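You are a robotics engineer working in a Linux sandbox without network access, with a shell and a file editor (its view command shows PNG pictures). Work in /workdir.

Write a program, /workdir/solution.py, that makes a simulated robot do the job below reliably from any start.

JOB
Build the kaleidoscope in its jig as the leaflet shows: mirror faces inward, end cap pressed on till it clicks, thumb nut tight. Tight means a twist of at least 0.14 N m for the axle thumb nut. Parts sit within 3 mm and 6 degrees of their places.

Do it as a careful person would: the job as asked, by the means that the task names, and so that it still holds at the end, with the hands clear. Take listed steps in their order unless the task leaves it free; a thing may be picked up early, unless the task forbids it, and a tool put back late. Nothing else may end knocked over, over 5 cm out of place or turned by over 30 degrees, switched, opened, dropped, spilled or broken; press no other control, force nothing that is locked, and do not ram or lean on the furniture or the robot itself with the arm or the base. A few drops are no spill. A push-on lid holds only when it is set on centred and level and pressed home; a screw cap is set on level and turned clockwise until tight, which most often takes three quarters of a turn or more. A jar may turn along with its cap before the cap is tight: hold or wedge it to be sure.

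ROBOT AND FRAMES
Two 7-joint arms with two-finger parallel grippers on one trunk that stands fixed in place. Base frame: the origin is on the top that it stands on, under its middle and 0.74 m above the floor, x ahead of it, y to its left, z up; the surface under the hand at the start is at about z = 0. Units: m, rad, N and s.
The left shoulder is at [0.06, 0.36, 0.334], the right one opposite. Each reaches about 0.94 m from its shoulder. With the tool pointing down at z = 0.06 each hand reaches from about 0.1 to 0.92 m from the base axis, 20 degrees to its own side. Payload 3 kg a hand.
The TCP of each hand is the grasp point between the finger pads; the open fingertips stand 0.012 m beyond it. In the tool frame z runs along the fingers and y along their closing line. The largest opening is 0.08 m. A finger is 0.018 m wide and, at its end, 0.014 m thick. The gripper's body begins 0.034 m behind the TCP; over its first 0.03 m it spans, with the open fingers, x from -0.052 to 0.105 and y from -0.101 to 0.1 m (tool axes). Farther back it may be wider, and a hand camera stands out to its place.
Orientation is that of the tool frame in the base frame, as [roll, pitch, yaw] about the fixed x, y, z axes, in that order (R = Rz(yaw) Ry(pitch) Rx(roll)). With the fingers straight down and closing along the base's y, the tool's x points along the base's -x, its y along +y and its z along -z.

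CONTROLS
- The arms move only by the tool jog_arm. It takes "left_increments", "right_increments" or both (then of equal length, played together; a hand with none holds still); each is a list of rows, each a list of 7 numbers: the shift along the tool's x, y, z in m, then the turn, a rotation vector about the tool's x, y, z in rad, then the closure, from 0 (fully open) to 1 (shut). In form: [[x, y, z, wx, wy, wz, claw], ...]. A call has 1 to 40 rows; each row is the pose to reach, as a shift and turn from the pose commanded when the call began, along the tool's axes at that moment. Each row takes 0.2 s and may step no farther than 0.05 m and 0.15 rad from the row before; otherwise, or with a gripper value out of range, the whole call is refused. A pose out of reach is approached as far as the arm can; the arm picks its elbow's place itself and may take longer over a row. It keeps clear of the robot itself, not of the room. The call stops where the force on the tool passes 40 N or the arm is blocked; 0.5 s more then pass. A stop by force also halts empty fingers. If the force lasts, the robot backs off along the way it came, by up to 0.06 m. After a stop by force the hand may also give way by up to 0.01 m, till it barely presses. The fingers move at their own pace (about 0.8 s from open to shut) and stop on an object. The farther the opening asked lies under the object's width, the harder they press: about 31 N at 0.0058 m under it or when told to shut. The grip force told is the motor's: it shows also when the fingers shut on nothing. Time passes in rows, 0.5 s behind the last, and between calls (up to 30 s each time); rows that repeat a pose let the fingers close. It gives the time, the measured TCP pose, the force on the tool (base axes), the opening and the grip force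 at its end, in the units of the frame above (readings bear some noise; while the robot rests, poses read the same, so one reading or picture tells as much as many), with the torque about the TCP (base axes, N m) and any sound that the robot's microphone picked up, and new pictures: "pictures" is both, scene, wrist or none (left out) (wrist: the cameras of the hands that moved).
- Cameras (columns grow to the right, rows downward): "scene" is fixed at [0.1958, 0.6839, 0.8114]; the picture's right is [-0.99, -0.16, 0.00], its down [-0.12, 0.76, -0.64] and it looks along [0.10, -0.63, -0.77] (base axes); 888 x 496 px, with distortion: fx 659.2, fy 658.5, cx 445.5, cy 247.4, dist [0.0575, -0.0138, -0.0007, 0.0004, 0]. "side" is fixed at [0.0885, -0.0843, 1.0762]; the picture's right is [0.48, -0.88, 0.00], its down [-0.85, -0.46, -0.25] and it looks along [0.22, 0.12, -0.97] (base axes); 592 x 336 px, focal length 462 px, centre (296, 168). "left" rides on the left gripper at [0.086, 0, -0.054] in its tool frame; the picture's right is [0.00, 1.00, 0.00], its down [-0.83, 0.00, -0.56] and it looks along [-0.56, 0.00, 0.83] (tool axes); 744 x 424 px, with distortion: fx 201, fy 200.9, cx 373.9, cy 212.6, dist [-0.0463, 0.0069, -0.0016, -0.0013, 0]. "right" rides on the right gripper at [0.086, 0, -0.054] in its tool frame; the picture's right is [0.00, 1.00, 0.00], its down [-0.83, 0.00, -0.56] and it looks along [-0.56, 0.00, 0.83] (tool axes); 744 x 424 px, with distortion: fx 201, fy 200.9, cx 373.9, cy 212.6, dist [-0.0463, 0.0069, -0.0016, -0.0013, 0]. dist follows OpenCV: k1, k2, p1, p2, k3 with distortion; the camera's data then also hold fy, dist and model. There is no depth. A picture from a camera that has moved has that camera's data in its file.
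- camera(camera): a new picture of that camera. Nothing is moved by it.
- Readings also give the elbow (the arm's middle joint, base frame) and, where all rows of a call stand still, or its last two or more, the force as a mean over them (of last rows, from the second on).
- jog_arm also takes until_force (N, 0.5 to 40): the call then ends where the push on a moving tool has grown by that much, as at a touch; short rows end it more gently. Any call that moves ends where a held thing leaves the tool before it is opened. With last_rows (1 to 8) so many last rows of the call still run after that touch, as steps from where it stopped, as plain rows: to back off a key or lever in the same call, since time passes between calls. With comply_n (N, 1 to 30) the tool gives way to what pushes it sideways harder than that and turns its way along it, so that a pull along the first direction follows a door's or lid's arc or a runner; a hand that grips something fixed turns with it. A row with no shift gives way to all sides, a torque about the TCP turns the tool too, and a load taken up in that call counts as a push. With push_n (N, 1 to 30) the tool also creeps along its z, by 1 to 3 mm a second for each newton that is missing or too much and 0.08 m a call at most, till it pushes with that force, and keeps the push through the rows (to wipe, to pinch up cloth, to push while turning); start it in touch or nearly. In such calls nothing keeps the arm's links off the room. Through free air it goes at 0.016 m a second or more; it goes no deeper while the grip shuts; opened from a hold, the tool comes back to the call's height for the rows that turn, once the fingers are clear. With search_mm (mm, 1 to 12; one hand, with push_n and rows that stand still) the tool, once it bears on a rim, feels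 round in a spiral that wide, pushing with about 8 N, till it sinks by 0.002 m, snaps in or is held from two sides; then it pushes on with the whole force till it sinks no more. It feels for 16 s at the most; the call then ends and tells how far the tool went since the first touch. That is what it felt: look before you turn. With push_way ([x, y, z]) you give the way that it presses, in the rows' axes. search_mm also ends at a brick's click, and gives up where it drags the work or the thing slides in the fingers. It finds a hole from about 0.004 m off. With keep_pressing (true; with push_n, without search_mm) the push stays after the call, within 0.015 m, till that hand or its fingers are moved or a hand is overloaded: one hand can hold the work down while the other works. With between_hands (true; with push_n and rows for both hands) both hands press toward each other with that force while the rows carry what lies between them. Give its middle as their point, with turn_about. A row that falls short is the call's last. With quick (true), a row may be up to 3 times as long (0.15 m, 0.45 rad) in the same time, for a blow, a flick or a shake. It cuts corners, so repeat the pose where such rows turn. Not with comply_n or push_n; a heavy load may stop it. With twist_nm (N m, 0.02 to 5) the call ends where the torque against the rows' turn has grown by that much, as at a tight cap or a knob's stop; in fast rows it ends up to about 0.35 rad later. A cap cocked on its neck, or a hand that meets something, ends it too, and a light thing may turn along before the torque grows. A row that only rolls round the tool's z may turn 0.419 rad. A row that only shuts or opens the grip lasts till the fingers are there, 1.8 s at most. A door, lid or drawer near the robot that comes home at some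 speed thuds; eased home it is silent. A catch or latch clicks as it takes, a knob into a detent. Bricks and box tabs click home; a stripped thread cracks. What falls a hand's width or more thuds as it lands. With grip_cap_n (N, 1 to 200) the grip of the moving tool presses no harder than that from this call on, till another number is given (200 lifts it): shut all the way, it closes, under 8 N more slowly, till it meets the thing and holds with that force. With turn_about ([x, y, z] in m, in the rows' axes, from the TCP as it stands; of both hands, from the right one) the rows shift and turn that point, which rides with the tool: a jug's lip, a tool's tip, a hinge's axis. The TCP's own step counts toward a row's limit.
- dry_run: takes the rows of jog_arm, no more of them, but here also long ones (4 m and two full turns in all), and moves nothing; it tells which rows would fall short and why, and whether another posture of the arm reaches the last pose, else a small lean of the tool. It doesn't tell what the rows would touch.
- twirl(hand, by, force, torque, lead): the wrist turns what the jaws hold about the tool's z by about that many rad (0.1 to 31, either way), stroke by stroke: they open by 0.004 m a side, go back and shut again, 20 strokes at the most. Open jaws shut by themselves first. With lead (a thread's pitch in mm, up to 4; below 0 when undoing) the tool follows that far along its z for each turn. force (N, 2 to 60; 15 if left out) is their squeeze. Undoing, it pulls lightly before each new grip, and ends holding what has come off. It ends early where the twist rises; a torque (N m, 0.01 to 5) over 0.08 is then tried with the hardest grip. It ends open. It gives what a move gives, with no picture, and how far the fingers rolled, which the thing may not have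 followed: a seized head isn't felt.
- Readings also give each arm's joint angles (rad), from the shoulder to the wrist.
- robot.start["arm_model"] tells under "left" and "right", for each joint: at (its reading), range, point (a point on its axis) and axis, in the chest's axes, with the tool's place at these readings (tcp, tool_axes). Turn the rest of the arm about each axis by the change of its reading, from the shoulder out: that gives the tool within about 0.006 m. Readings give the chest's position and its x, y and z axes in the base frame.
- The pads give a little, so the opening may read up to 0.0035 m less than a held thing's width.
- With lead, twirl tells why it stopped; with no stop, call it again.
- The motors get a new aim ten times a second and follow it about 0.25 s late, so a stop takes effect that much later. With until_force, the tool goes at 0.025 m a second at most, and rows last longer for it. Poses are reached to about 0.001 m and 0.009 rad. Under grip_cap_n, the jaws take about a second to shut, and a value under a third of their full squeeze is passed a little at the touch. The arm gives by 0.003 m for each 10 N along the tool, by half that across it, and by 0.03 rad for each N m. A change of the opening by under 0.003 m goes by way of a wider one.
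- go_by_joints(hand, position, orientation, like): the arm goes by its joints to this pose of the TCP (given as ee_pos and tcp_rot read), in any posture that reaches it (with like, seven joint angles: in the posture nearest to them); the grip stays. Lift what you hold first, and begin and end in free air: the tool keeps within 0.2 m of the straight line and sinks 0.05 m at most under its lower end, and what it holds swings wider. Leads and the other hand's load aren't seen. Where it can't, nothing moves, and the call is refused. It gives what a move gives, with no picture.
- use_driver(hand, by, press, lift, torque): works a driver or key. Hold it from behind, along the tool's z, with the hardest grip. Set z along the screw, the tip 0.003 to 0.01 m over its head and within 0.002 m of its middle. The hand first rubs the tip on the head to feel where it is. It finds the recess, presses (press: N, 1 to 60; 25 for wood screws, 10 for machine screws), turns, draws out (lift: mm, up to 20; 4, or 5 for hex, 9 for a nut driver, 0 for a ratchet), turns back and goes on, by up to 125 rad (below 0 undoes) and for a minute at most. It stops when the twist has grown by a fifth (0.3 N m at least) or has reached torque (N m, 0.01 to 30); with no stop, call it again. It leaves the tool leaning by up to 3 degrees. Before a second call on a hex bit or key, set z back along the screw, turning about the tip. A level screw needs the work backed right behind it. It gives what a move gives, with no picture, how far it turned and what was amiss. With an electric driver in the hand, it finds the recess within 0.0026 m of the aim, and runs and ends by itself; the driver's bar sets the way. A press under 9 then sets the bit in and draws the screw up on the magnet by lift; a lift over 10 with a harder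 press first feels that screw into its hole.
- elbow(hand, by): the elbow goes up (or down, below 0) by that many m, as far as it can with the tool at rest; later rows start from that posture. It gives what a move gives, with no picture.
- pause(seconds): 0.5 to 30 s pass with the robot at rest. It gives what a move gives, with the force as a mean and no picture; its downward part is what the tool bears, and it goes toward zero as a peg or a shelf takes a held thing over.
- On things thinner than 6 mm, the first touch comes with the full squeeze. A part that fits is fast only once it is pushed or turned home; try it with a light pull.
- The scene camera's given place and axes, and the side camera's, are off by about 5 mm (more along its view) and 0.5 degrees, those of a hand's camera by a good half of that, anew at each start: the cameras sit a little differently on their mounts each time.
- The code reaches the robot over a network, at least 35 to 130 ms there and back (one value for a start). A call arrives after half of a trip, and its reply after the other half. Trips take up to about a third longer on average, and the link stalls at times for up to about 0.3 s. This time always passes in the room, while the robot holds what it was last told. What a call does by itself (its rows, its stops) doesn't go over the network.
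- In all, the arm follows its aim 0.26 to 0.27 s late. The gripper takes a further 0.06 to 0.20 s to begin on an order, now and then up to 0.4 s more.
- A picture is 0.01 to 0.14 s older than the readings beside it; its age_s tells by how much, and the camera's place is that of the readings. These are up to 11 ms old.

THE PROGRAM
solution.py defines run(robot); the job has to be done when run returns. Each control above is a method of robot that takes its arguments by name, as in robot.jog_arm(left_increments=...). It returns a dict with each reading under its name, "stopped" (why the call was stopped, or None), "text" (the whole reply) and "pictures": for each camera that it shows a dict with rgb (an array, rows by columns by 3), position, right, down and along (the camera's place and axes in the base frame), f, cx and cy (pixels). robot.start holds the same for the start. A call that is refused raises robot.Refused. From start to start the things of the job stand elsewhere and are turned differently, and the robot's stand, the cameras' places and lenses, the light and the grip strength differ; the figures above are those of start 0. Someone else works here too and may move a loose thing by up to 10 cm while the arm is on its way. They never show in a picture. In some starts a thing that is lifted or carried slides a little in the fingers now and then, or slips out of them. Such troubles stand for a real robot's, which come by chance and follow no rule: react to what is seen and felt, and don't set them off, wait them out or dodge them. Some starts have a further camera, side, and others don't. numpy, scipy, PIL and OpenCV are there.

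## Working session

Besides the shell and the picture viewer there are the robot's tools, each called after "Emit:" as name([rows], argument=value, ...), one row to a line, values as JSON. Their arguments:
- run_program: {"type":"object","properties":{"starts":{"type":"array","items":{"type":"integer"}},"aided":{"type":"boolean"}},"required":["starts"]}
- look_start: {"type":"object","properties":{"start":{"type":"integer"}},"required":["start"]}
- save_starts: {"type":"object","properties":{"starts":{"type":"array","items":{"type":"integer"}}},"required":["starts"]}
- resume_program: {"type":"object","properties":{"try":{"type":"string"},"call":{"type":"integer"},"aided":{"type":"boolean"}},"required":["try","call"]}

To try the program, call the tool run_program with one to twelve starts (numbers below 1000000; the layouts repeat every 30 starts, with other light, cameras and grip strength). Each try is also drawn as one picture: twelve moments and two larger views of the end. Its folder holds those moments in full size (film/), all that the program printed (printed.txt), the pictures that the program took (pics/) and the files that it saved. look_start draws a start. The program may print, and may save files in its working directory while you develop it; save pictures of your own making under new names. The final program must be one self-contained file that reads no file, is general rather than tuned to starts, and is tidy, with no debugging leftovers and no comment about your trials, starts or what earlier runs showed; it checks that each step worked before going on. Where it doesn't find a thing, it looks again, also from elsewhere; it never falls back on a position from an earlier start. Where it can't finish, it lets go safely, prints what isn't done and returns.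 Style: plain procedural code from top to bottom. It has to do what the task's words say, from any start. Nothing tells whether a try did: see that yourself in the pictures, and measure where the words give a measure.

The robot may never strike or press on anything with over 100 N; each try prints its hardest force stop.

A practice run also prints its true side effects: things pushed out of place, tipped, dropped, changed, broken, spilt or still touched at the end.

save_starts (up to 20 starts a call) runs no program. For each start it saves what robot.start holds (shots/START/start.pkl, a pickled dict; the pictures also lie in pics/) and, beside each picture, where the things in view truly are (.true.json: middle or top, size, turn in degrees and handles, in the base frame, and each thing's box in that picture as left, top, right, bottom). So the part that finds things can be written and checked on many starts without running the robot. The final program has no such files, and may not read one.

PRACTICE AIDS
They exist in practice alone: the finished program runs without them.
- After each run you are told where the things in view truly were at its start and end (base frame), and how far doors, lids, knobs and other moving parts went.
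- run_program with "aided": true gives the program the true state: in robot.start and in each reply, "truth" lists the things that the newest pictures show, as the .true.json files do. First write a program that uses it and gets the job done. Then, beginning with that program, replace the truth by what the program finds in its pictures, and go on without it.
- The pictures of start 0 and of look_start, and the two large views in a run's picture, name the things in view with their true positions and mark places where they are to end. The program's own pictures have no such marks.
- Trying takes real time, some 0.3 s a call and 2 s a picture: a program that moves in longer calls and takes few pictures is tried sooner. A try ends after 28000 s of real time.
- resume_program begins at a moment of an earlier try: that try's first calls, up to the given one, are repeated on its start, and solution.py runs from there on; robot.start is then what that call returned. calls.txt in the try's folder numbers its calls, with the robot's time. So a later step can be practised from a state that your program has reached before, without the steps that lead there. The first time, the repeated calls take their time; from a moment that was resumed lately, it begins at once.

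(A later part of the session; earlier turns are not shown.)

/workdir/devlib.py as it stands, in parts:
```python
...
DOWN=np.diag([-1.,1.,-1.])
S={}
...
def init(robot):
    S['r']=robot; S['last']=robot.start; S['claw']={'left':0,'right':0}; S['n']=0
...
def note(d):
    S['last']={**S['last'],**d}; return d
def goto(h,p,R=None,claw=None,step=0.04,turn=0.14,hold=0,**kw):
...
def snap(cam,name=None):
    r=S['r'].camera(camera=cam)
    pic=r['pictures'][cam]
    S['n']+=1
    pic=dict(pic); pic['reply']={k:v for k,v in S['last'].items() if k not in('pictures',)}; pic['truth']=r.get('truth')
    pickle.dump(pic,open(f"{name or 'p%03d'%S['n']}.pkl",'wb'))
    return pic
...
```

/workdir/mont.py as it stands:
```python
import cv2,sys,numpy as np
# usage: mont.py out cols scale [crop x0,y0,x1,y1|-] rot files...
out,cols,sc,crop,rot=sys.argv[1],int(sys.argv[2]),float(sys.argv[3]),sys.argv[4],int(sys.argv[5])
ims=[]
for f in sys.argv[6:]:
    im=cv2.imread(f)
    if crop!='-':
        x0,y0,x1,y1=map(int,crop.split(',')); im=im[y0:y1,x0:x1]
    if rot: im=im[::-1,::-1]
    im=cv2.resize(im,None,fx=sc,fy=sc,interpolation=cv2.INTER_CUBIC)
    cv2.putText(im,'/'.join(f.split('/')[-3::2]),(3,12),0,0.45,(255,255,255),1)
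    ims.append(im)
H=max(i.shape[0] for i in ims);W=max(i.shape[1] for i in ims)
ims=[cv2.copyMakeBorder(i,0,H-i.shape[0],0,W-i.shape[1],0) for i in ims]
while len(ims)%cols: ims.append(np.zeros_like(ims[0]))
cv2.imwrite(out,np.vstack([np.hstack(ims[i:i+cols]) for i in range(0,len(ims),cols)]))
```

View /workdir/v/a.png

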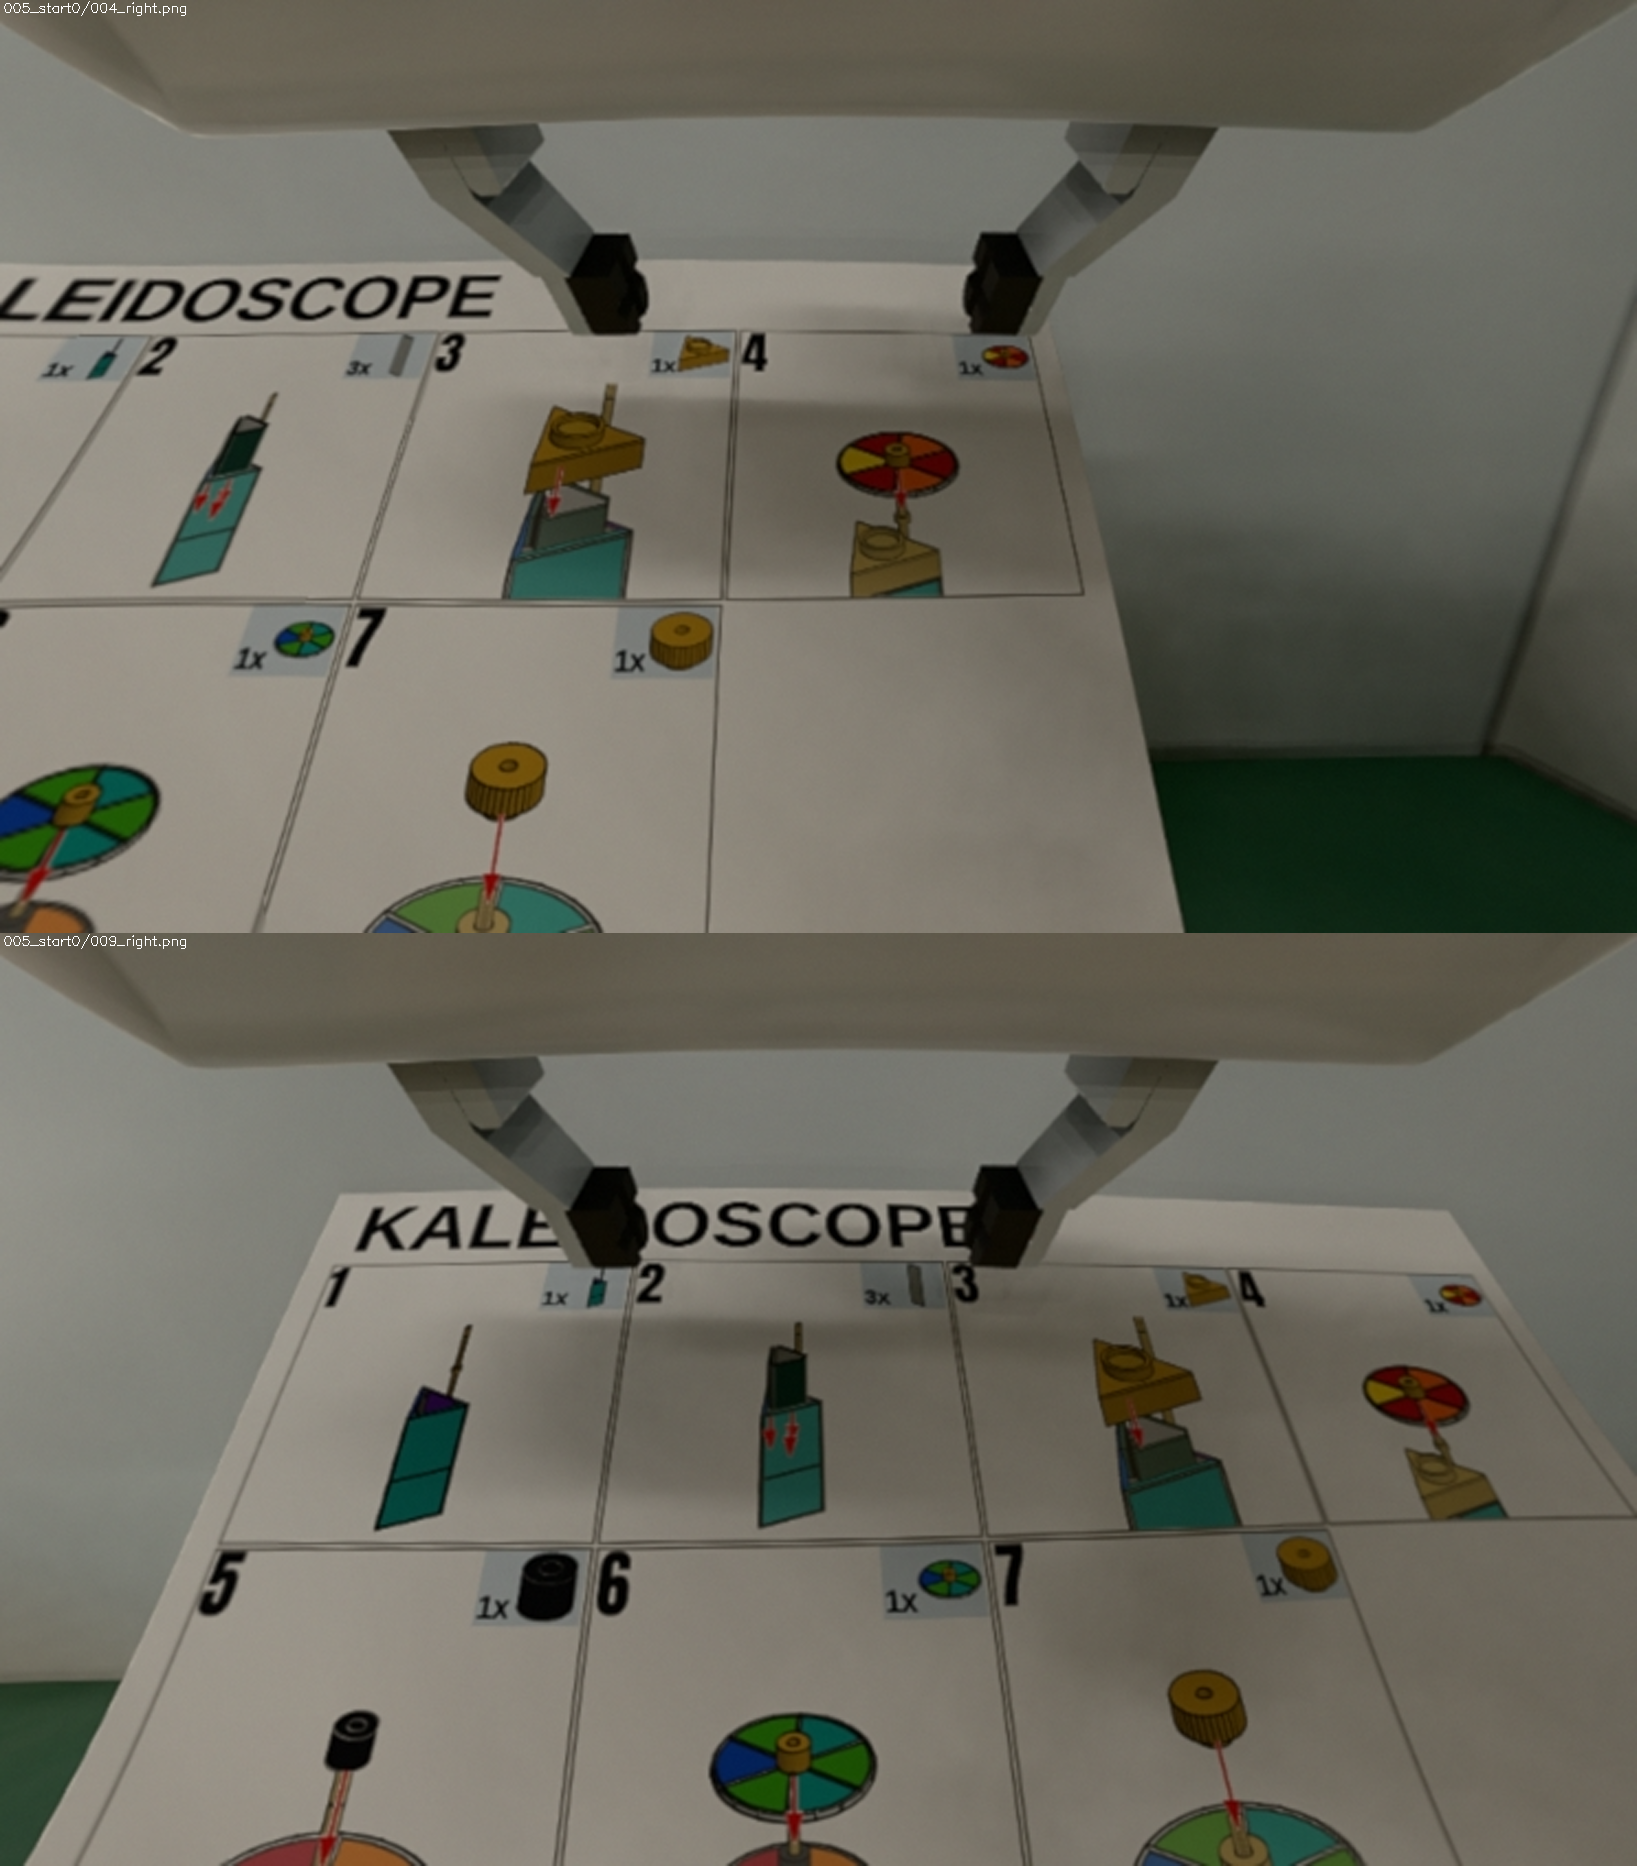

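View /workdir/v/b.png

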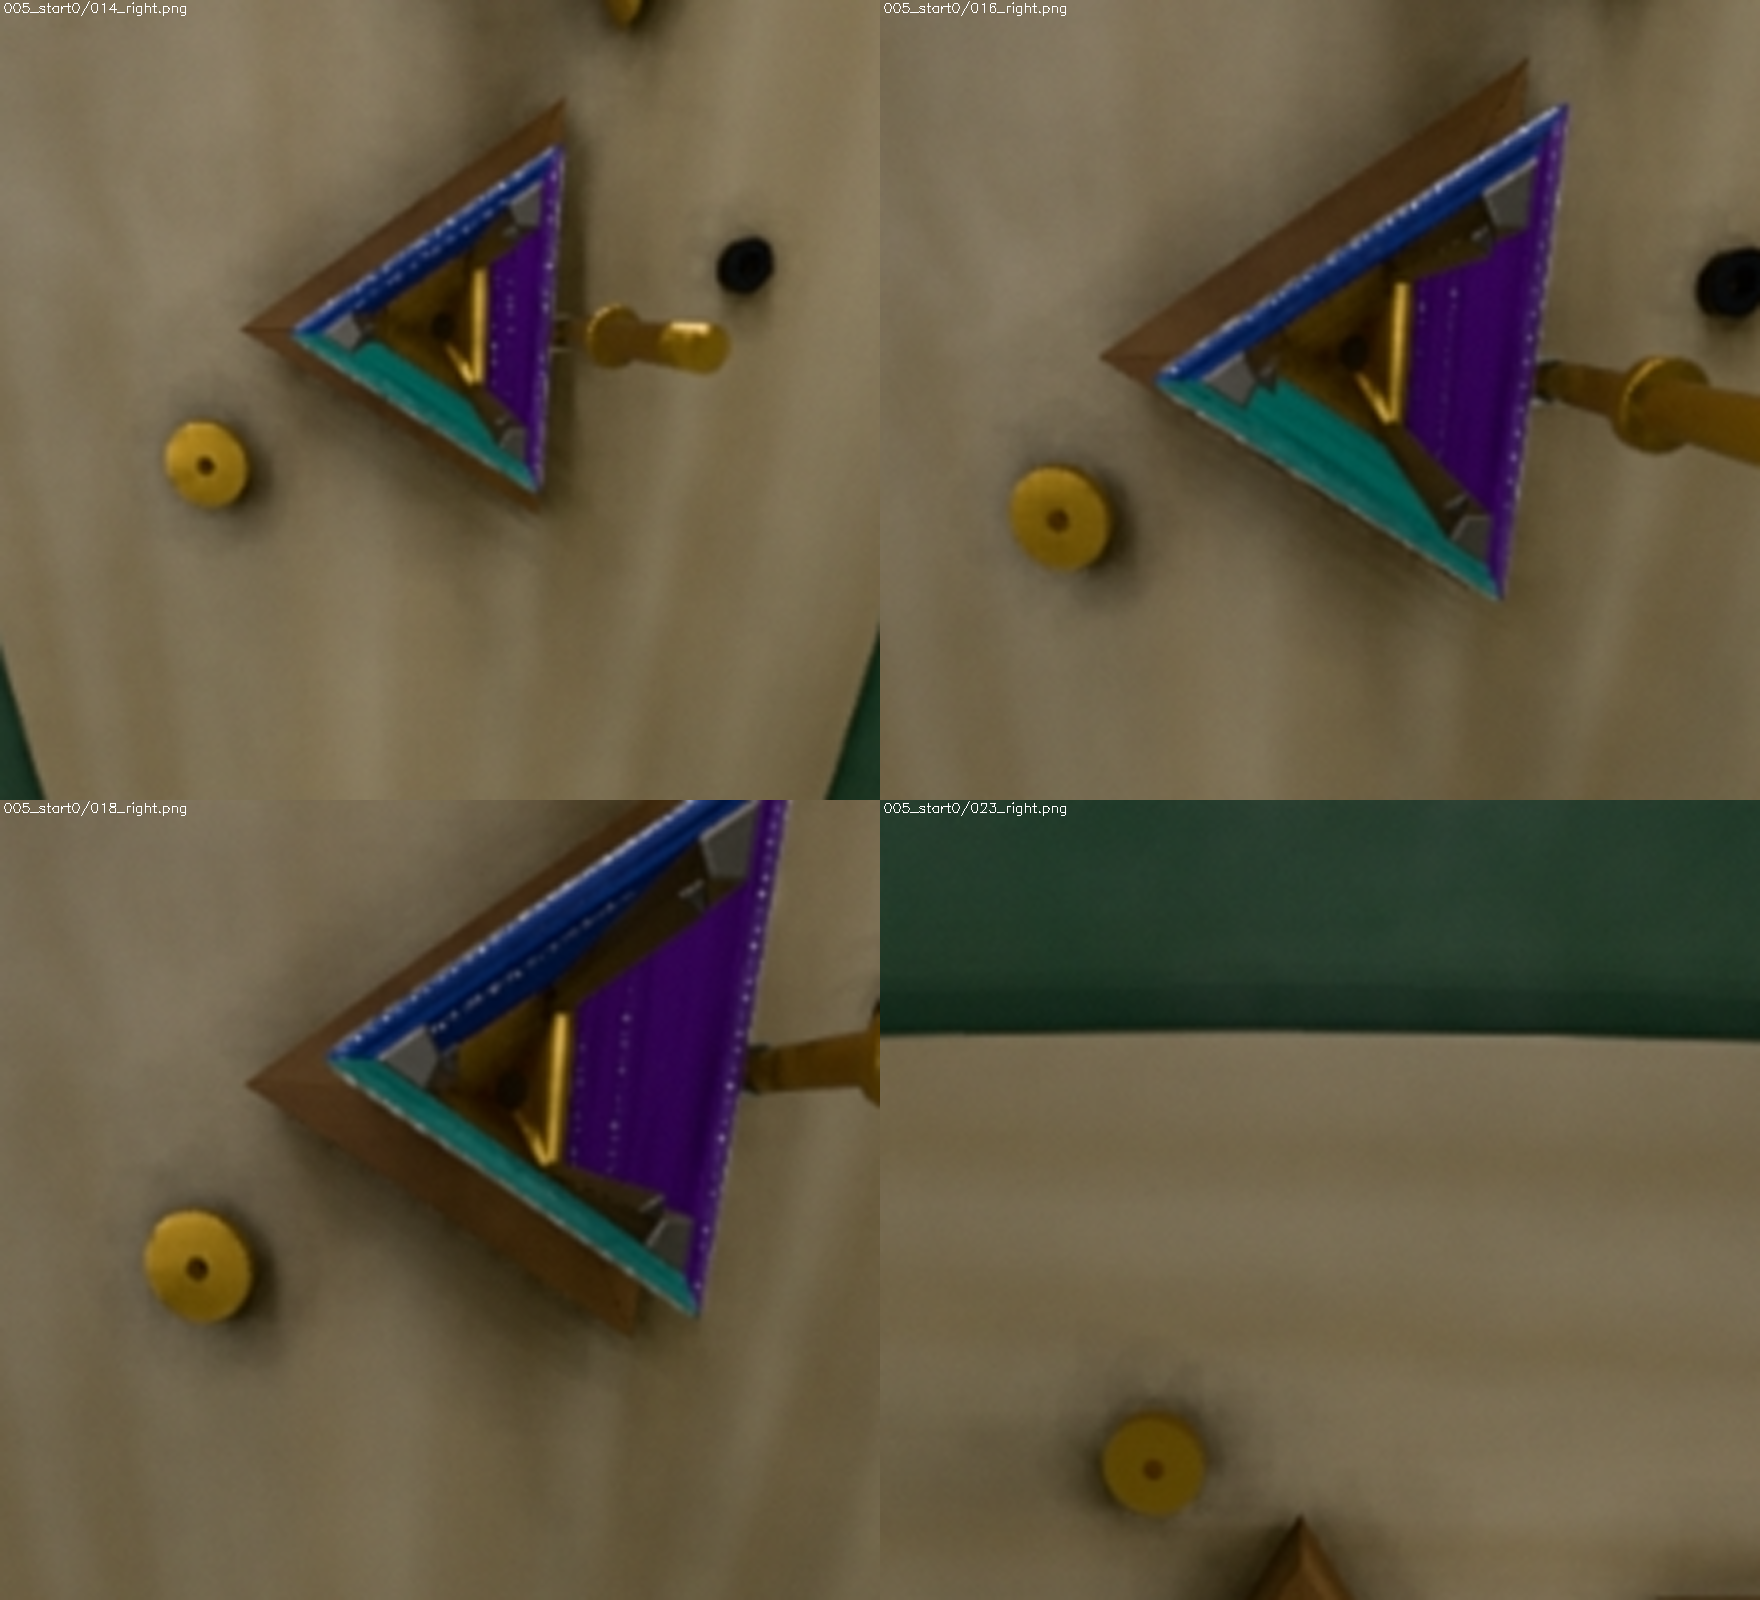

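```bash
cd /workdir; P=runs/005_start0/pics; python3 mont.py v/a.png 2 2.4 190,60,560,400 1 $P/023_right.png $P/026_right.png $P/056_right.png $P/033_right.png;  python3 mont.py v/b.png 1 2.2 - 0 $P/056_right.png $P/036_right.png
```

```text
(no output)
```

View /workdir/v/a.png

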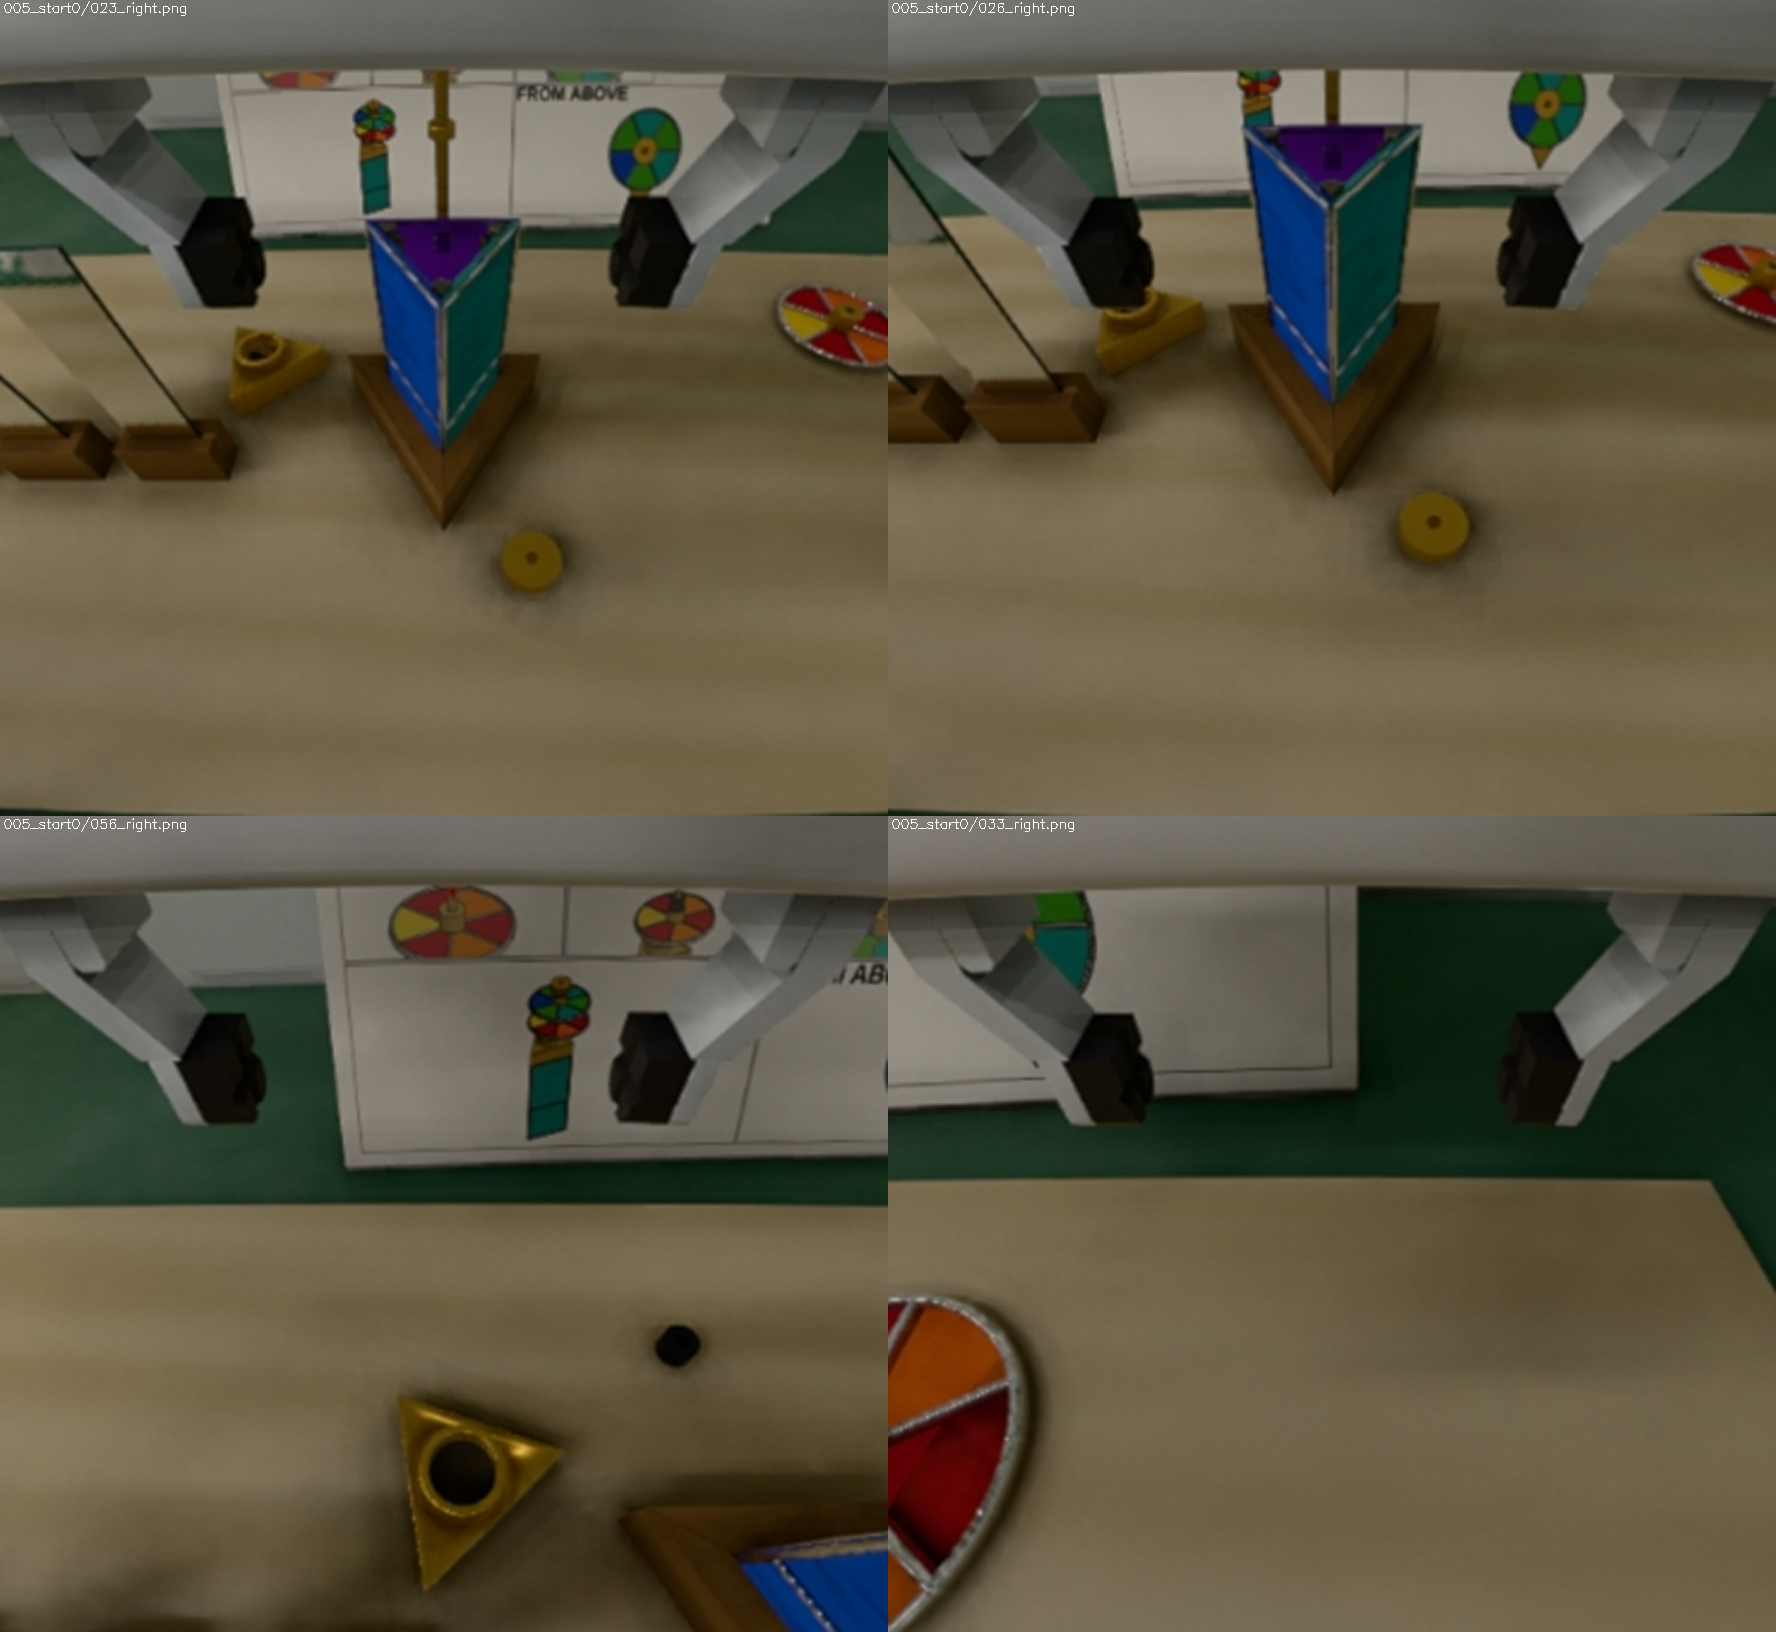

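View /workdir/v/b.png

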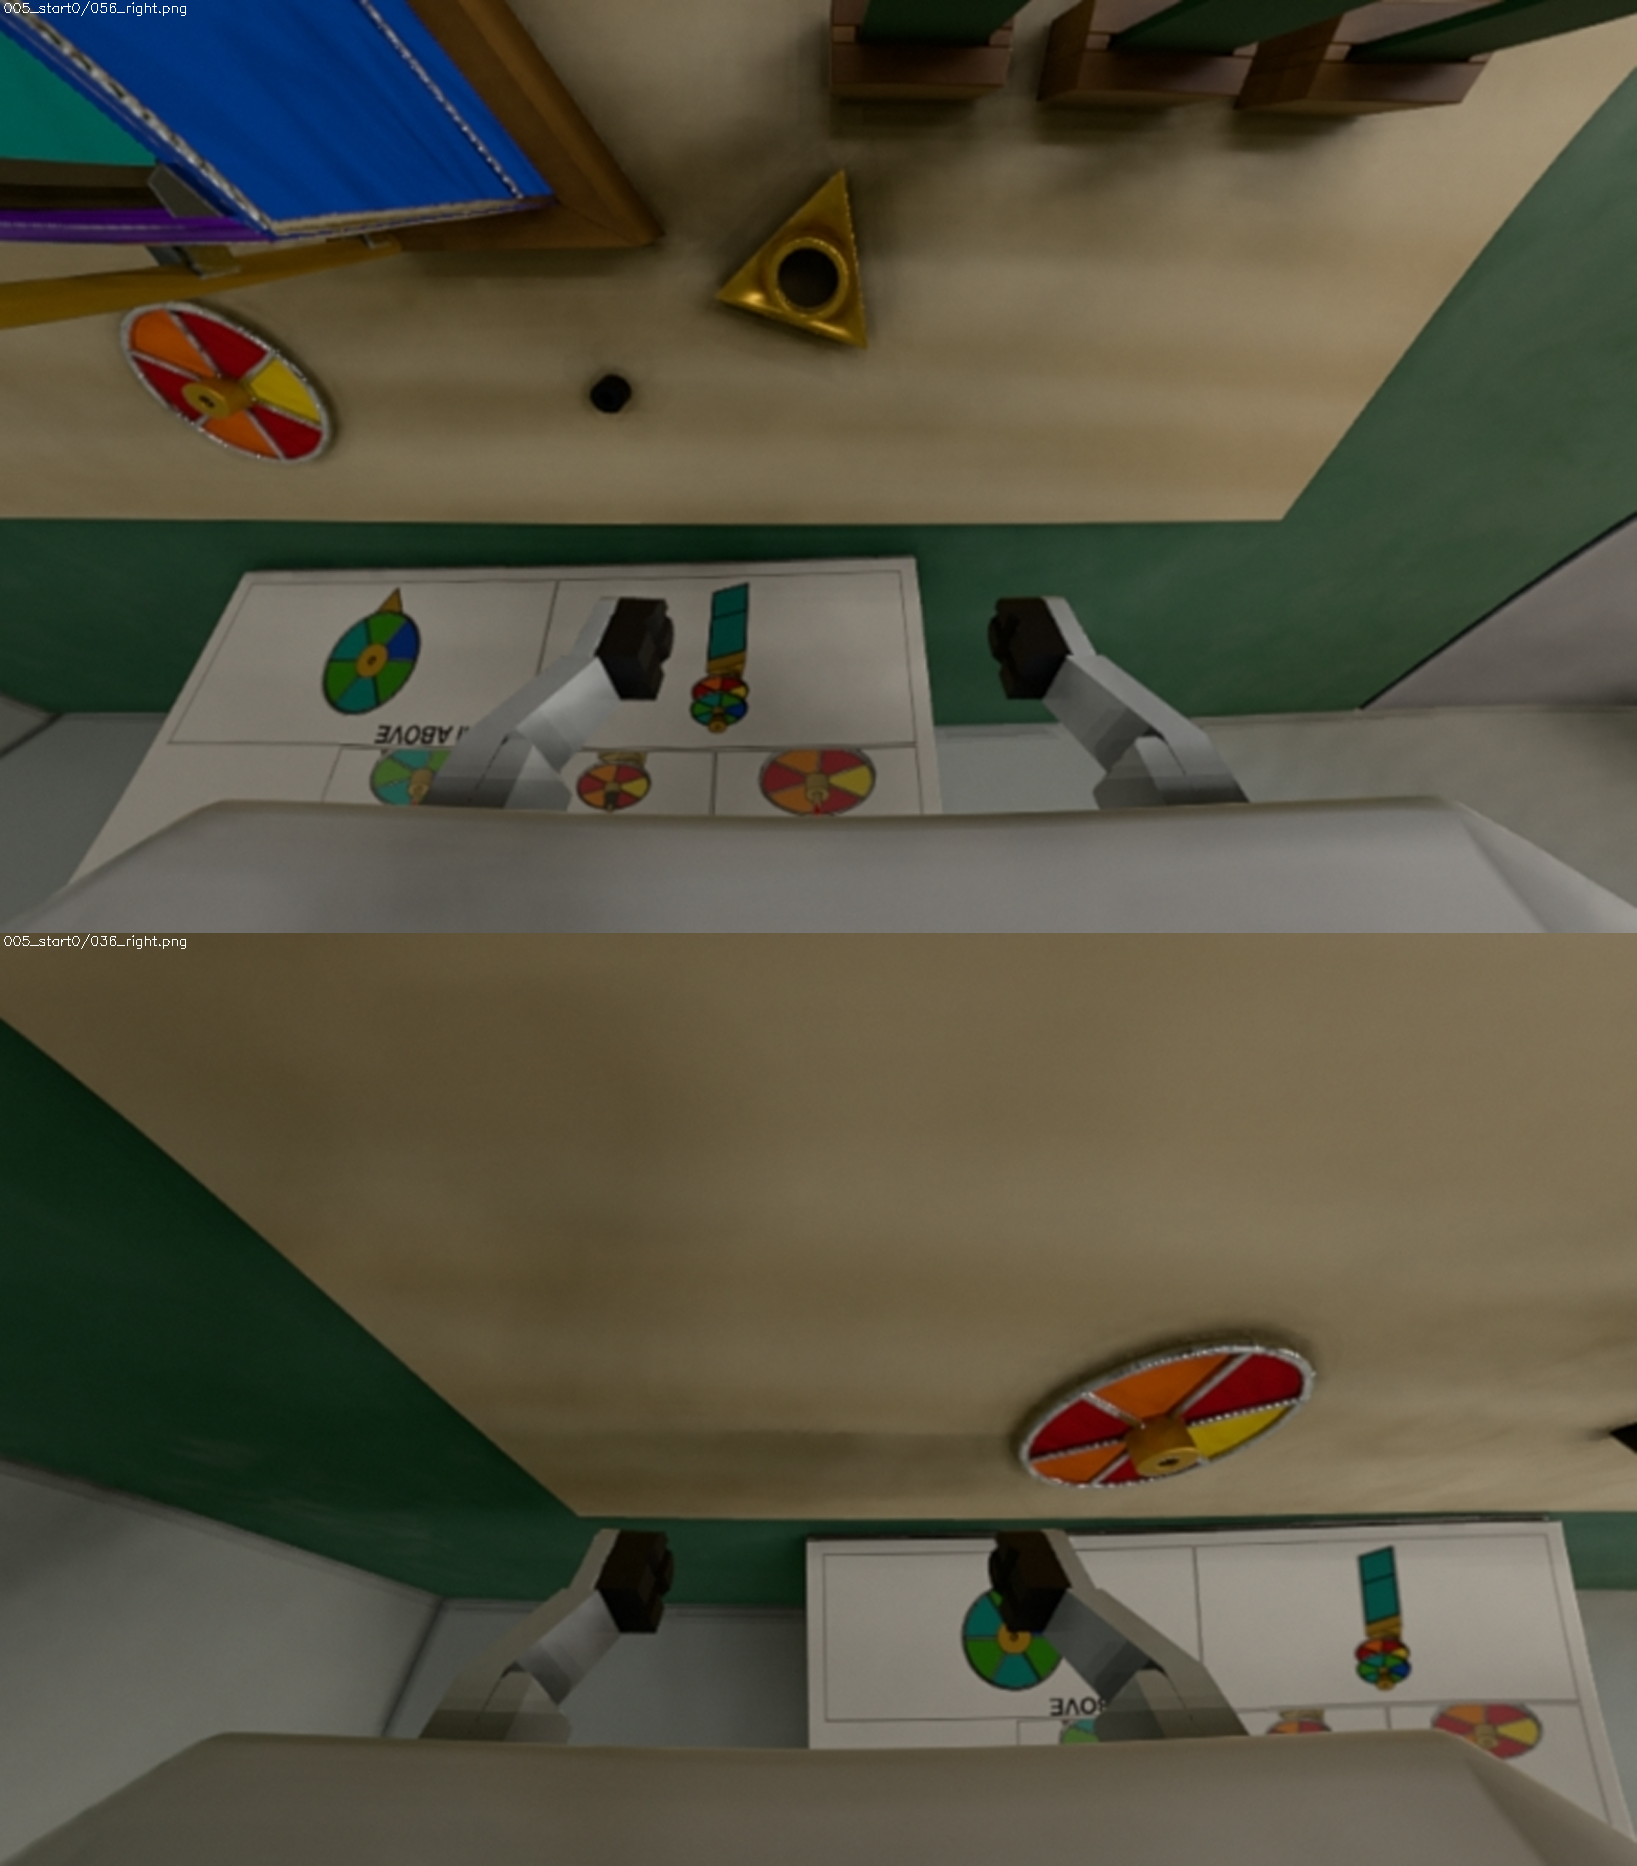

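```bash
cd /workdir; cat > geo.py <<'E'
import numpy as np, cv2, pickle, json, glob
from scipy.spatial.transform import Rotation as Rot
from scipy.optimize import least_squares
def load(f):
    if f.endswith('.pkl'): return pickle.load(open(f,'rb'))
    d=json.load(open(f[:-4]+'.json')); d={k:(np.array(v) if isinstance(v,list) else v) for k,v in d.items()}
    d['rgb']=cv2.imread(f)[:,:,::-1].copy(); return d
def frame(pic,cal=None):
    R=np.array([pic['right'],pic['down'],pic['along']]).T
    u,_,vt=np.linalg.svd(R); R=u@vt; p=np.array(pic['position'],float)
    if cal is not None:
        p=p+R@cal[:3]; R=R@Rot.from_rotvec(cal[3:6]).as_matrix()
    return p,R
def proj(pic,P,cal=None):
    p,R=frame(pic,cal); q=(np.asarray(P,float)-p)@R
    x=q[...,0]/q[...,2]; y=q[...,1]/q[...,2]
    k1,k2,p1,p2,k3=pic.get('dist',np.zeros(5))
    r=x*x+y*y; k=1+r*(k1+r*(k2+r*k3))
    xd=x*k+2*p1*x*y+p2*(r+2*x*x); yd=y*k+p1*(r+2*y*y)+2*p2*x*y
    return np.stack([pic['f']*xd+pic['cx'],pic.get('fy',pic['f'])*yd+pic['cy']],-1)
def ray(pic,uv,cal=None):
    p,R=frame(pic,cal)
    K=np.array([[pic['f'],0,pic['cx']],[0,pic.get('fy',pic['f']),pic['cy']],[0,0,1]])
    n=cv2.undistortPointsIter(np.array(uv,float).reshape(-1,1,2),K,np.array(pic.get('dist',np.zeros(5)),float),None,None,(3,50,1e-9)).reshape(-1,2)
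    d=np.c_[n,np.ones(len(n))]@R.T
    return p,d/np.linalg.norm(d,axis=1,keepdims=True)
def plane(pic,o,ex,ey,w,h,res,cal=None,grid=0.005,gain=1.0):
    a=np.arange(-w/2,w/2,res)+res/2; b=np.arange(-h/2,h/2,res)+res/2
    A,B=np.meshgrid(a,b); P=np.array(o)+A[...,None]*np.array(ex)-B[...,None]*np.array(ey)
    uv=proj(pic,P,cal).astype(np.float32)
    im=cv2.remap(pic['rgb'][:,:,::-1].copy(),uv[...,0],uv[...,1],cv2.INTER_CUBIC)
    im=np.clip(255*(im/255.*gain)**0.85,0,255).astype(np.uint8)
    if grid:
        for i in range(-40,41):
            for j in range(-40,41):
                x=(i*grid+w/2)/res-.5;y=(j*grid+h/2)/res-.5
                if 0<=x<im.shape[1] and 0<=y<im.shape[0]: cv2.circle(im,(int(round(x)),int(round(y))),2 if (i==0 or j==0) else 1,(255,255,255) if (i%2 or j%2) else (0,0,255),-1)
    return im
def tile(ims,cols,out):
    H=max(i.shape[0] for i in ims);W=max(i.shape[1] for i in ims)
    ims=[cv2.copyMakeBorder(i,0,H-i.shape[0]+2,0,W-i.shape[1]+2,0) for i in ims]
    while len(ims)%cols: ims.append(np.zeros_like(ims[0]))
    cv2.imwrite(out,np.vstack([np.hstack(ims[i:i+cols]) for i in range(0,len(ims),cols)]))
E
cat > t1.py <<'E'
from geo import *
fs=sorted(glob.glob('runs/004_start0/p*.pkl'))[:7]+sorted(glob.glob('runs/005_start0/p*.pkl'))
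for f in fs[:12]:
    p=load(f); r=p['reply']
    Rt=Rot.from_euler('xyz',r['right_tcp_rot']).as_matrix(); c,R=frame(p)
    print(f,np.round(Rt.T@(c-r['right_ee_pos'])*1000,2),np.round((Rt.T@R).T.ravel(),4))
print(p['position'],p['truth'])
E
python3 t1.py | cut -c1-1500
```

```text
runs/004_start0/p001.pkl [ 86.29   0.25 -54.6 ] [ 0.0031  1.     -0.0027 -0.828   0.0011 -0.5607 -0.5607  0.004   0.828 ]
runs/004_start0/p002.pkl [ 86.08   0.96 -54.42] [ 1.000e-03  1.000e+00 -8.000e-04 -8.272e-01  4.000e-04 -5.619e-01
 -5.619e-01  1.300e-03  8.272e-01]
runs/004_start0/p003.pkl [ 86.09   1.05 -54.2 ] [-7.000e-04  1.000e+00  2.000e-03 -8.274e-01  6.000e-04 -5.616e-01
 -5.616e-01 -2.100e-03  8.274e-01]
runs/004_start0/p004.pkl [ 85.27   0.89 -54.25] [ 0.0023  1.     -0.0014 -0.827   0.0011 -0.5623 -0.5623  0.0024  0.827 ]
runs/004_start0/p005.pkl [ 86.22   0.7  -54.75] [ 1.500e-03  1.000e+00  4.000e-04 -8.265e-01  1.500e-03 -5.630e-01
 -5.630e-01  6.000e-04  8.265e-01]
runs/004_start0/p006.pkl [ 85.98   0.66 -54.34] [ 7.000e-04  1.000e+00 -5.000e-04 -8.278e-01  3.000e-04 -5.610e-01
 -5.610e-01  8.000e-04  8.278e-01]
runs/004_start0/p007.pkl [ 86.35   0.87 -54.57] [ 1.300e-03  1.000e+00  1.000e-04 -8.266e-01  1.200e-03 -5.628e-01
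 -5.628e-01  6.000e-04  8.266e-01]
runs/005_start0/p001.pkl [ 86.87   1.29 -54.3 ] [ 1.200e-03  1.000e+00 -1.400e-03 -8.273e-01  3.000e-04 -5.617e-01
 -5.617e-01  1.800e-03  8.273e-01]
runs/005_start0/p002.pkl [ 86.12   0.43 -54.09] [ 1.300e-03  1.000e+00 -1.400e-03 -8.268e-01  3.000e-04 -5.626e-01
 -5.626e-01  1.900e-03  8.268e-01]
runs/005_start0/p003.pkl [ 86.42   0.66 -54.53] [ 1.000e-04  1.000e+00 -1.300e-03 -8.264e-01 -7.000e-04 -5.630e-01
 -5.630e-01  1.100e-03  8.264e-01]
runs/005_start0/p004.pkl [ 87.19   0.48 -54.27] [ 4.000e-04  1.000e+00  2.400e-03 -8.273e-01  1.600e-03 -5.617e-01
 -5.617e-01 -1.700e-03  8.273e-01]
runs/005_start0/p005.pkl [ 87.02   0.4  -54.65] [ 0.0011  1.      0.002  -0.8265  0.002  -0.563  -0.563  -0.001   0.8265]
[0.3082 0.0733 0.2389] [{'name': 'mirror strip', 'centre': [0.299, 0.2, 0.077], 'size': [0.032, 0.002, 0.122], 'yaw': -90.0, 'tilt': 1, 'foot_top_z': [0.016, 0.138]}, {'name': 'mirror strip', 'centre': [0.299, 0.265, 0.077], 'size': [0.032, 0.002, 0.122], 'yaw': -90.0, 'tilt': 1, 'foot_top_z': [0.016, 0.138]}, {'name': 'mirror strip', 'centre': [0.299, 0.33, 0.077], 'size': [0.032, 0.002, 0.122], 'yaw': -90.0, 'tilt': 1, 'foot_top_z': [0.016, 0.138]}, {'name': 'red colour wheel', 'centre': [0.404, -0.181, 0.019], 'size': [0.076, 0.076, 0.014], 'yaw': -122.0, 'tilt': 0, 'foot_top_z': [0.012, 0.026]}, {'name': 'green colour wheel', 'centre': [0.243, -0.295, 0.018], 'size': [0.076, 0.076, 0.014], 'yaw': 57.0, 'tilt': 17, 'foot_top_z': [-0.004, 0.04]}, {'name': 'black spacer', 'centre': [0.408, 0.086, 0.017], 'size': [0.014, 0.014, 0.01], 'yaw': 41.0, 'tilt': 0, 'foot_top_z': [0.012, 0.022]}, {'name': 'brass end cap', 'centre': [0.352, 0.173, 0.024], 'size': [0.058, 0.05, 0.024], 'yaw': -109.0, 'tilt': 0, 'foot_top_z': [0.012, 0.036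]}, {'name': 'axle thumb nut', 'centre': [0.245, 0.033, 0.019], 'size': [0.025, 0.025, 0.014], 'yaw': 123.0, 'tilt': 0, 'foot_top_z': [0.012, 0.026]}, {'name': 'kaleidoscope barrel', 'centre': [0.317, 0.07, 0.106], 'size': [0.058, 0.061, 0.189], 'yaw': -90.0, 'tilt': 0, 'foot_top_z': [0.012, 0.201]}, {'name': 'kaleidoscope work board', 'centre': [0.32, 0.07, 0.021], 'size': [0.72, 0.33, 0.042], 'yaw': -90.0, 'tilt': 0, 'foot_top_z': [0.0, 0.042]}, {'na
```

```bash
cd /workdir; cat > t1.py <<'E'
from geo import *
fs=['runs/005_start0/p%03d.pkl'%i for i in (4,5,6,7,8)]+['runs/004_start0/p006.pkl']
ims=[plane(load(f),[0.32,0.07,0.122],[0,-1,0],[1,0,0],0.08,0.08,0.00014,gain=1.4) for f in fs]
tile(ims,3,'v/a.png')
E
python3 t1.py
```

```text
(no output)
```

View /workdir/v/a.png

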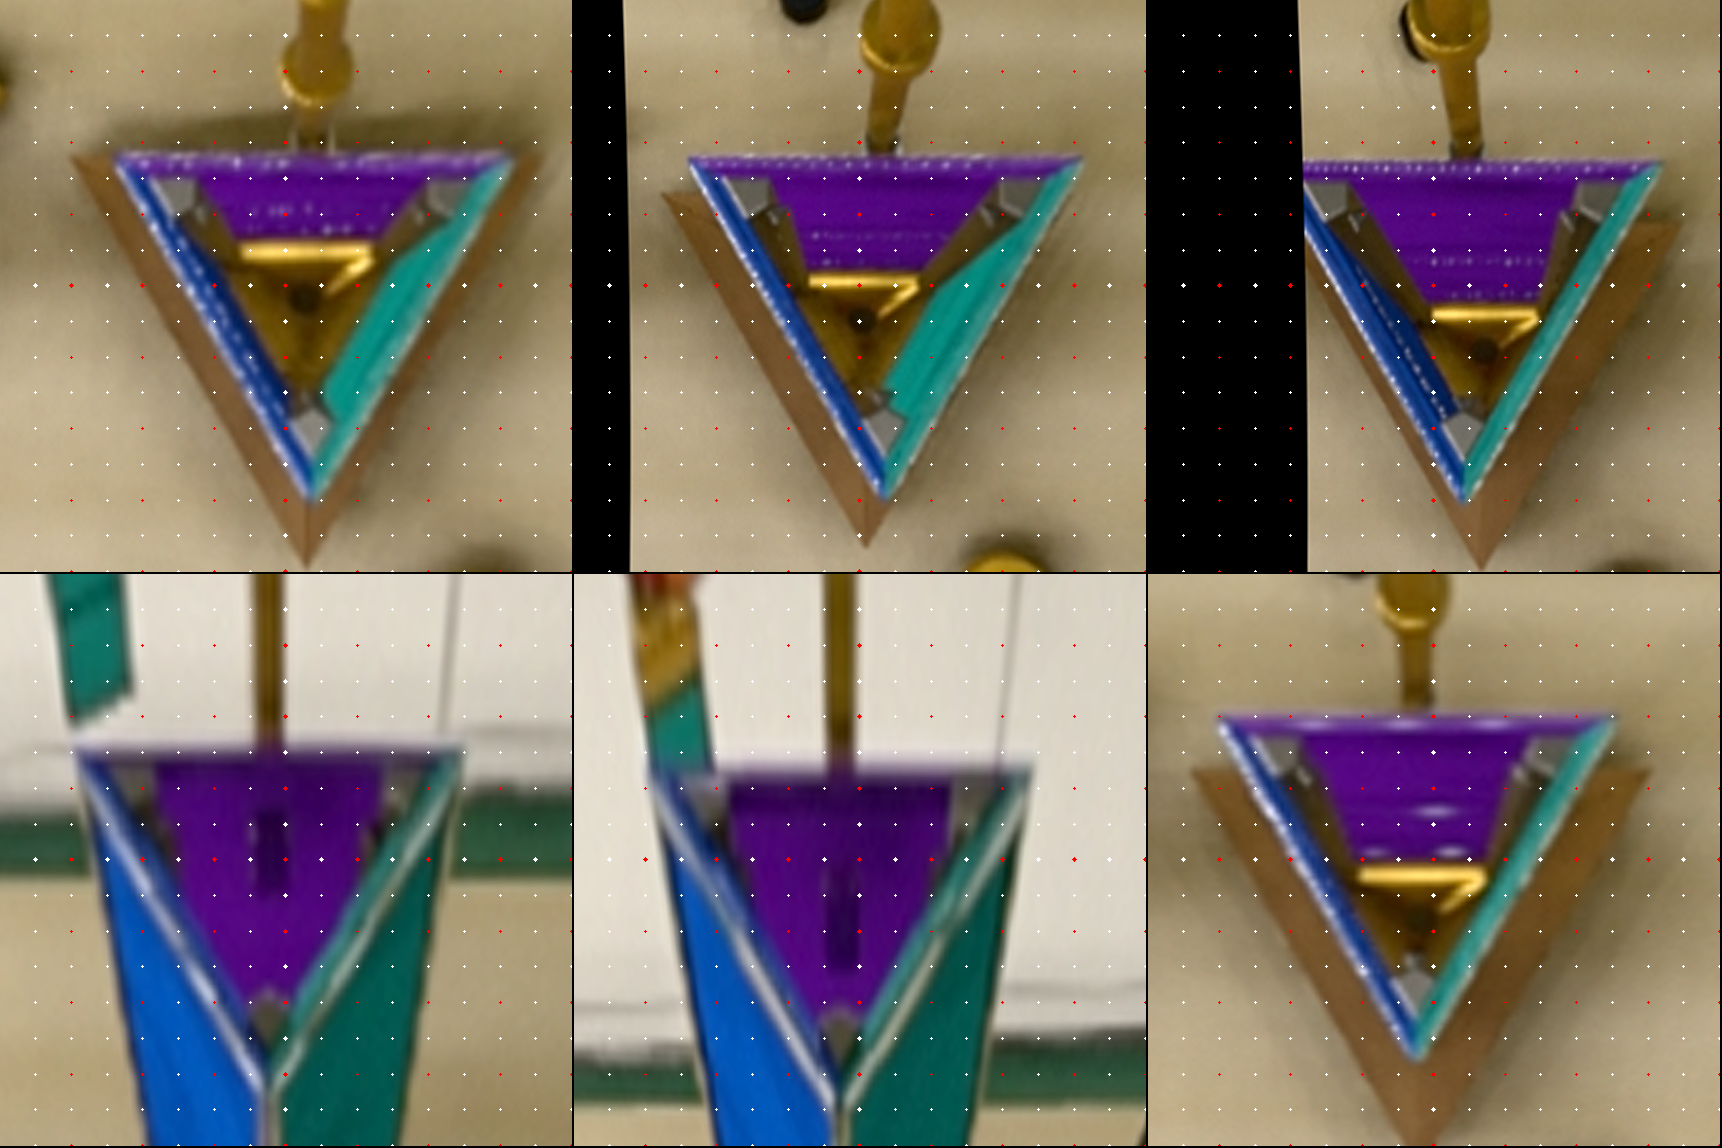

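```bash
cd /workdir; python3 - <<'E'
s=open('devlib.py').read()
s=s.replace("    pic=r['pictures'][cam]\n","    pic=r['pictures'][cam]; note(r)\n")
s=s.replace("pic['reply']={k:v for k,v in S['last'].items()","pic['keys']=list(r); pic['reply']={k:v for k,v in S['last'].items()")
open('devlib.py','w').write(s)
E
cat > solution.py <<'E'
import sys
sys.path.insert(0,'/workdir')
from devlib import *
def run(robot):
    init(robot)
    goto('left',[0.25,0.6,0.40],DOWN)
    goto('right',[0.42,0.0,0.30],DOWN)
    def rep(tag):
        d=S['last']; print(tag,d['t'],d['right_ee_pos'],d['right_tcp_rot'],d['right_ft_force'],d.get('right_mean force'))
    rep('a')
    for i in range(4):
        note(robot.pause(seconds=0.5)); rep('p')
    for ax in range(3):
      for sg in (1,-1):
        for i in range(5):
            row=[0,0,0,0,0,0,0]; row[ax]=0.0003*sg
            note(robot.jog_arm(right_increments=[row])); rep('s%d %d'%(ax,sg))
    for ax in (3,5):
      for sg in (1,-1):
        for i in range(4):
            row=[0,0,0,0,0,0,0]; row[ax]=0.003*sg
            note(robot.jog_arm(right_increments=[row])); rep('s%d %d'%(ax,sg))
    r=robot.camera(camera='right'); print(r['text']); print(list(r))
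    print(robot.dry_run(right_increments=[[0.2,-0.3,0.2,0,0,0,0]])['text'])
E
```

```text
(no output)
```

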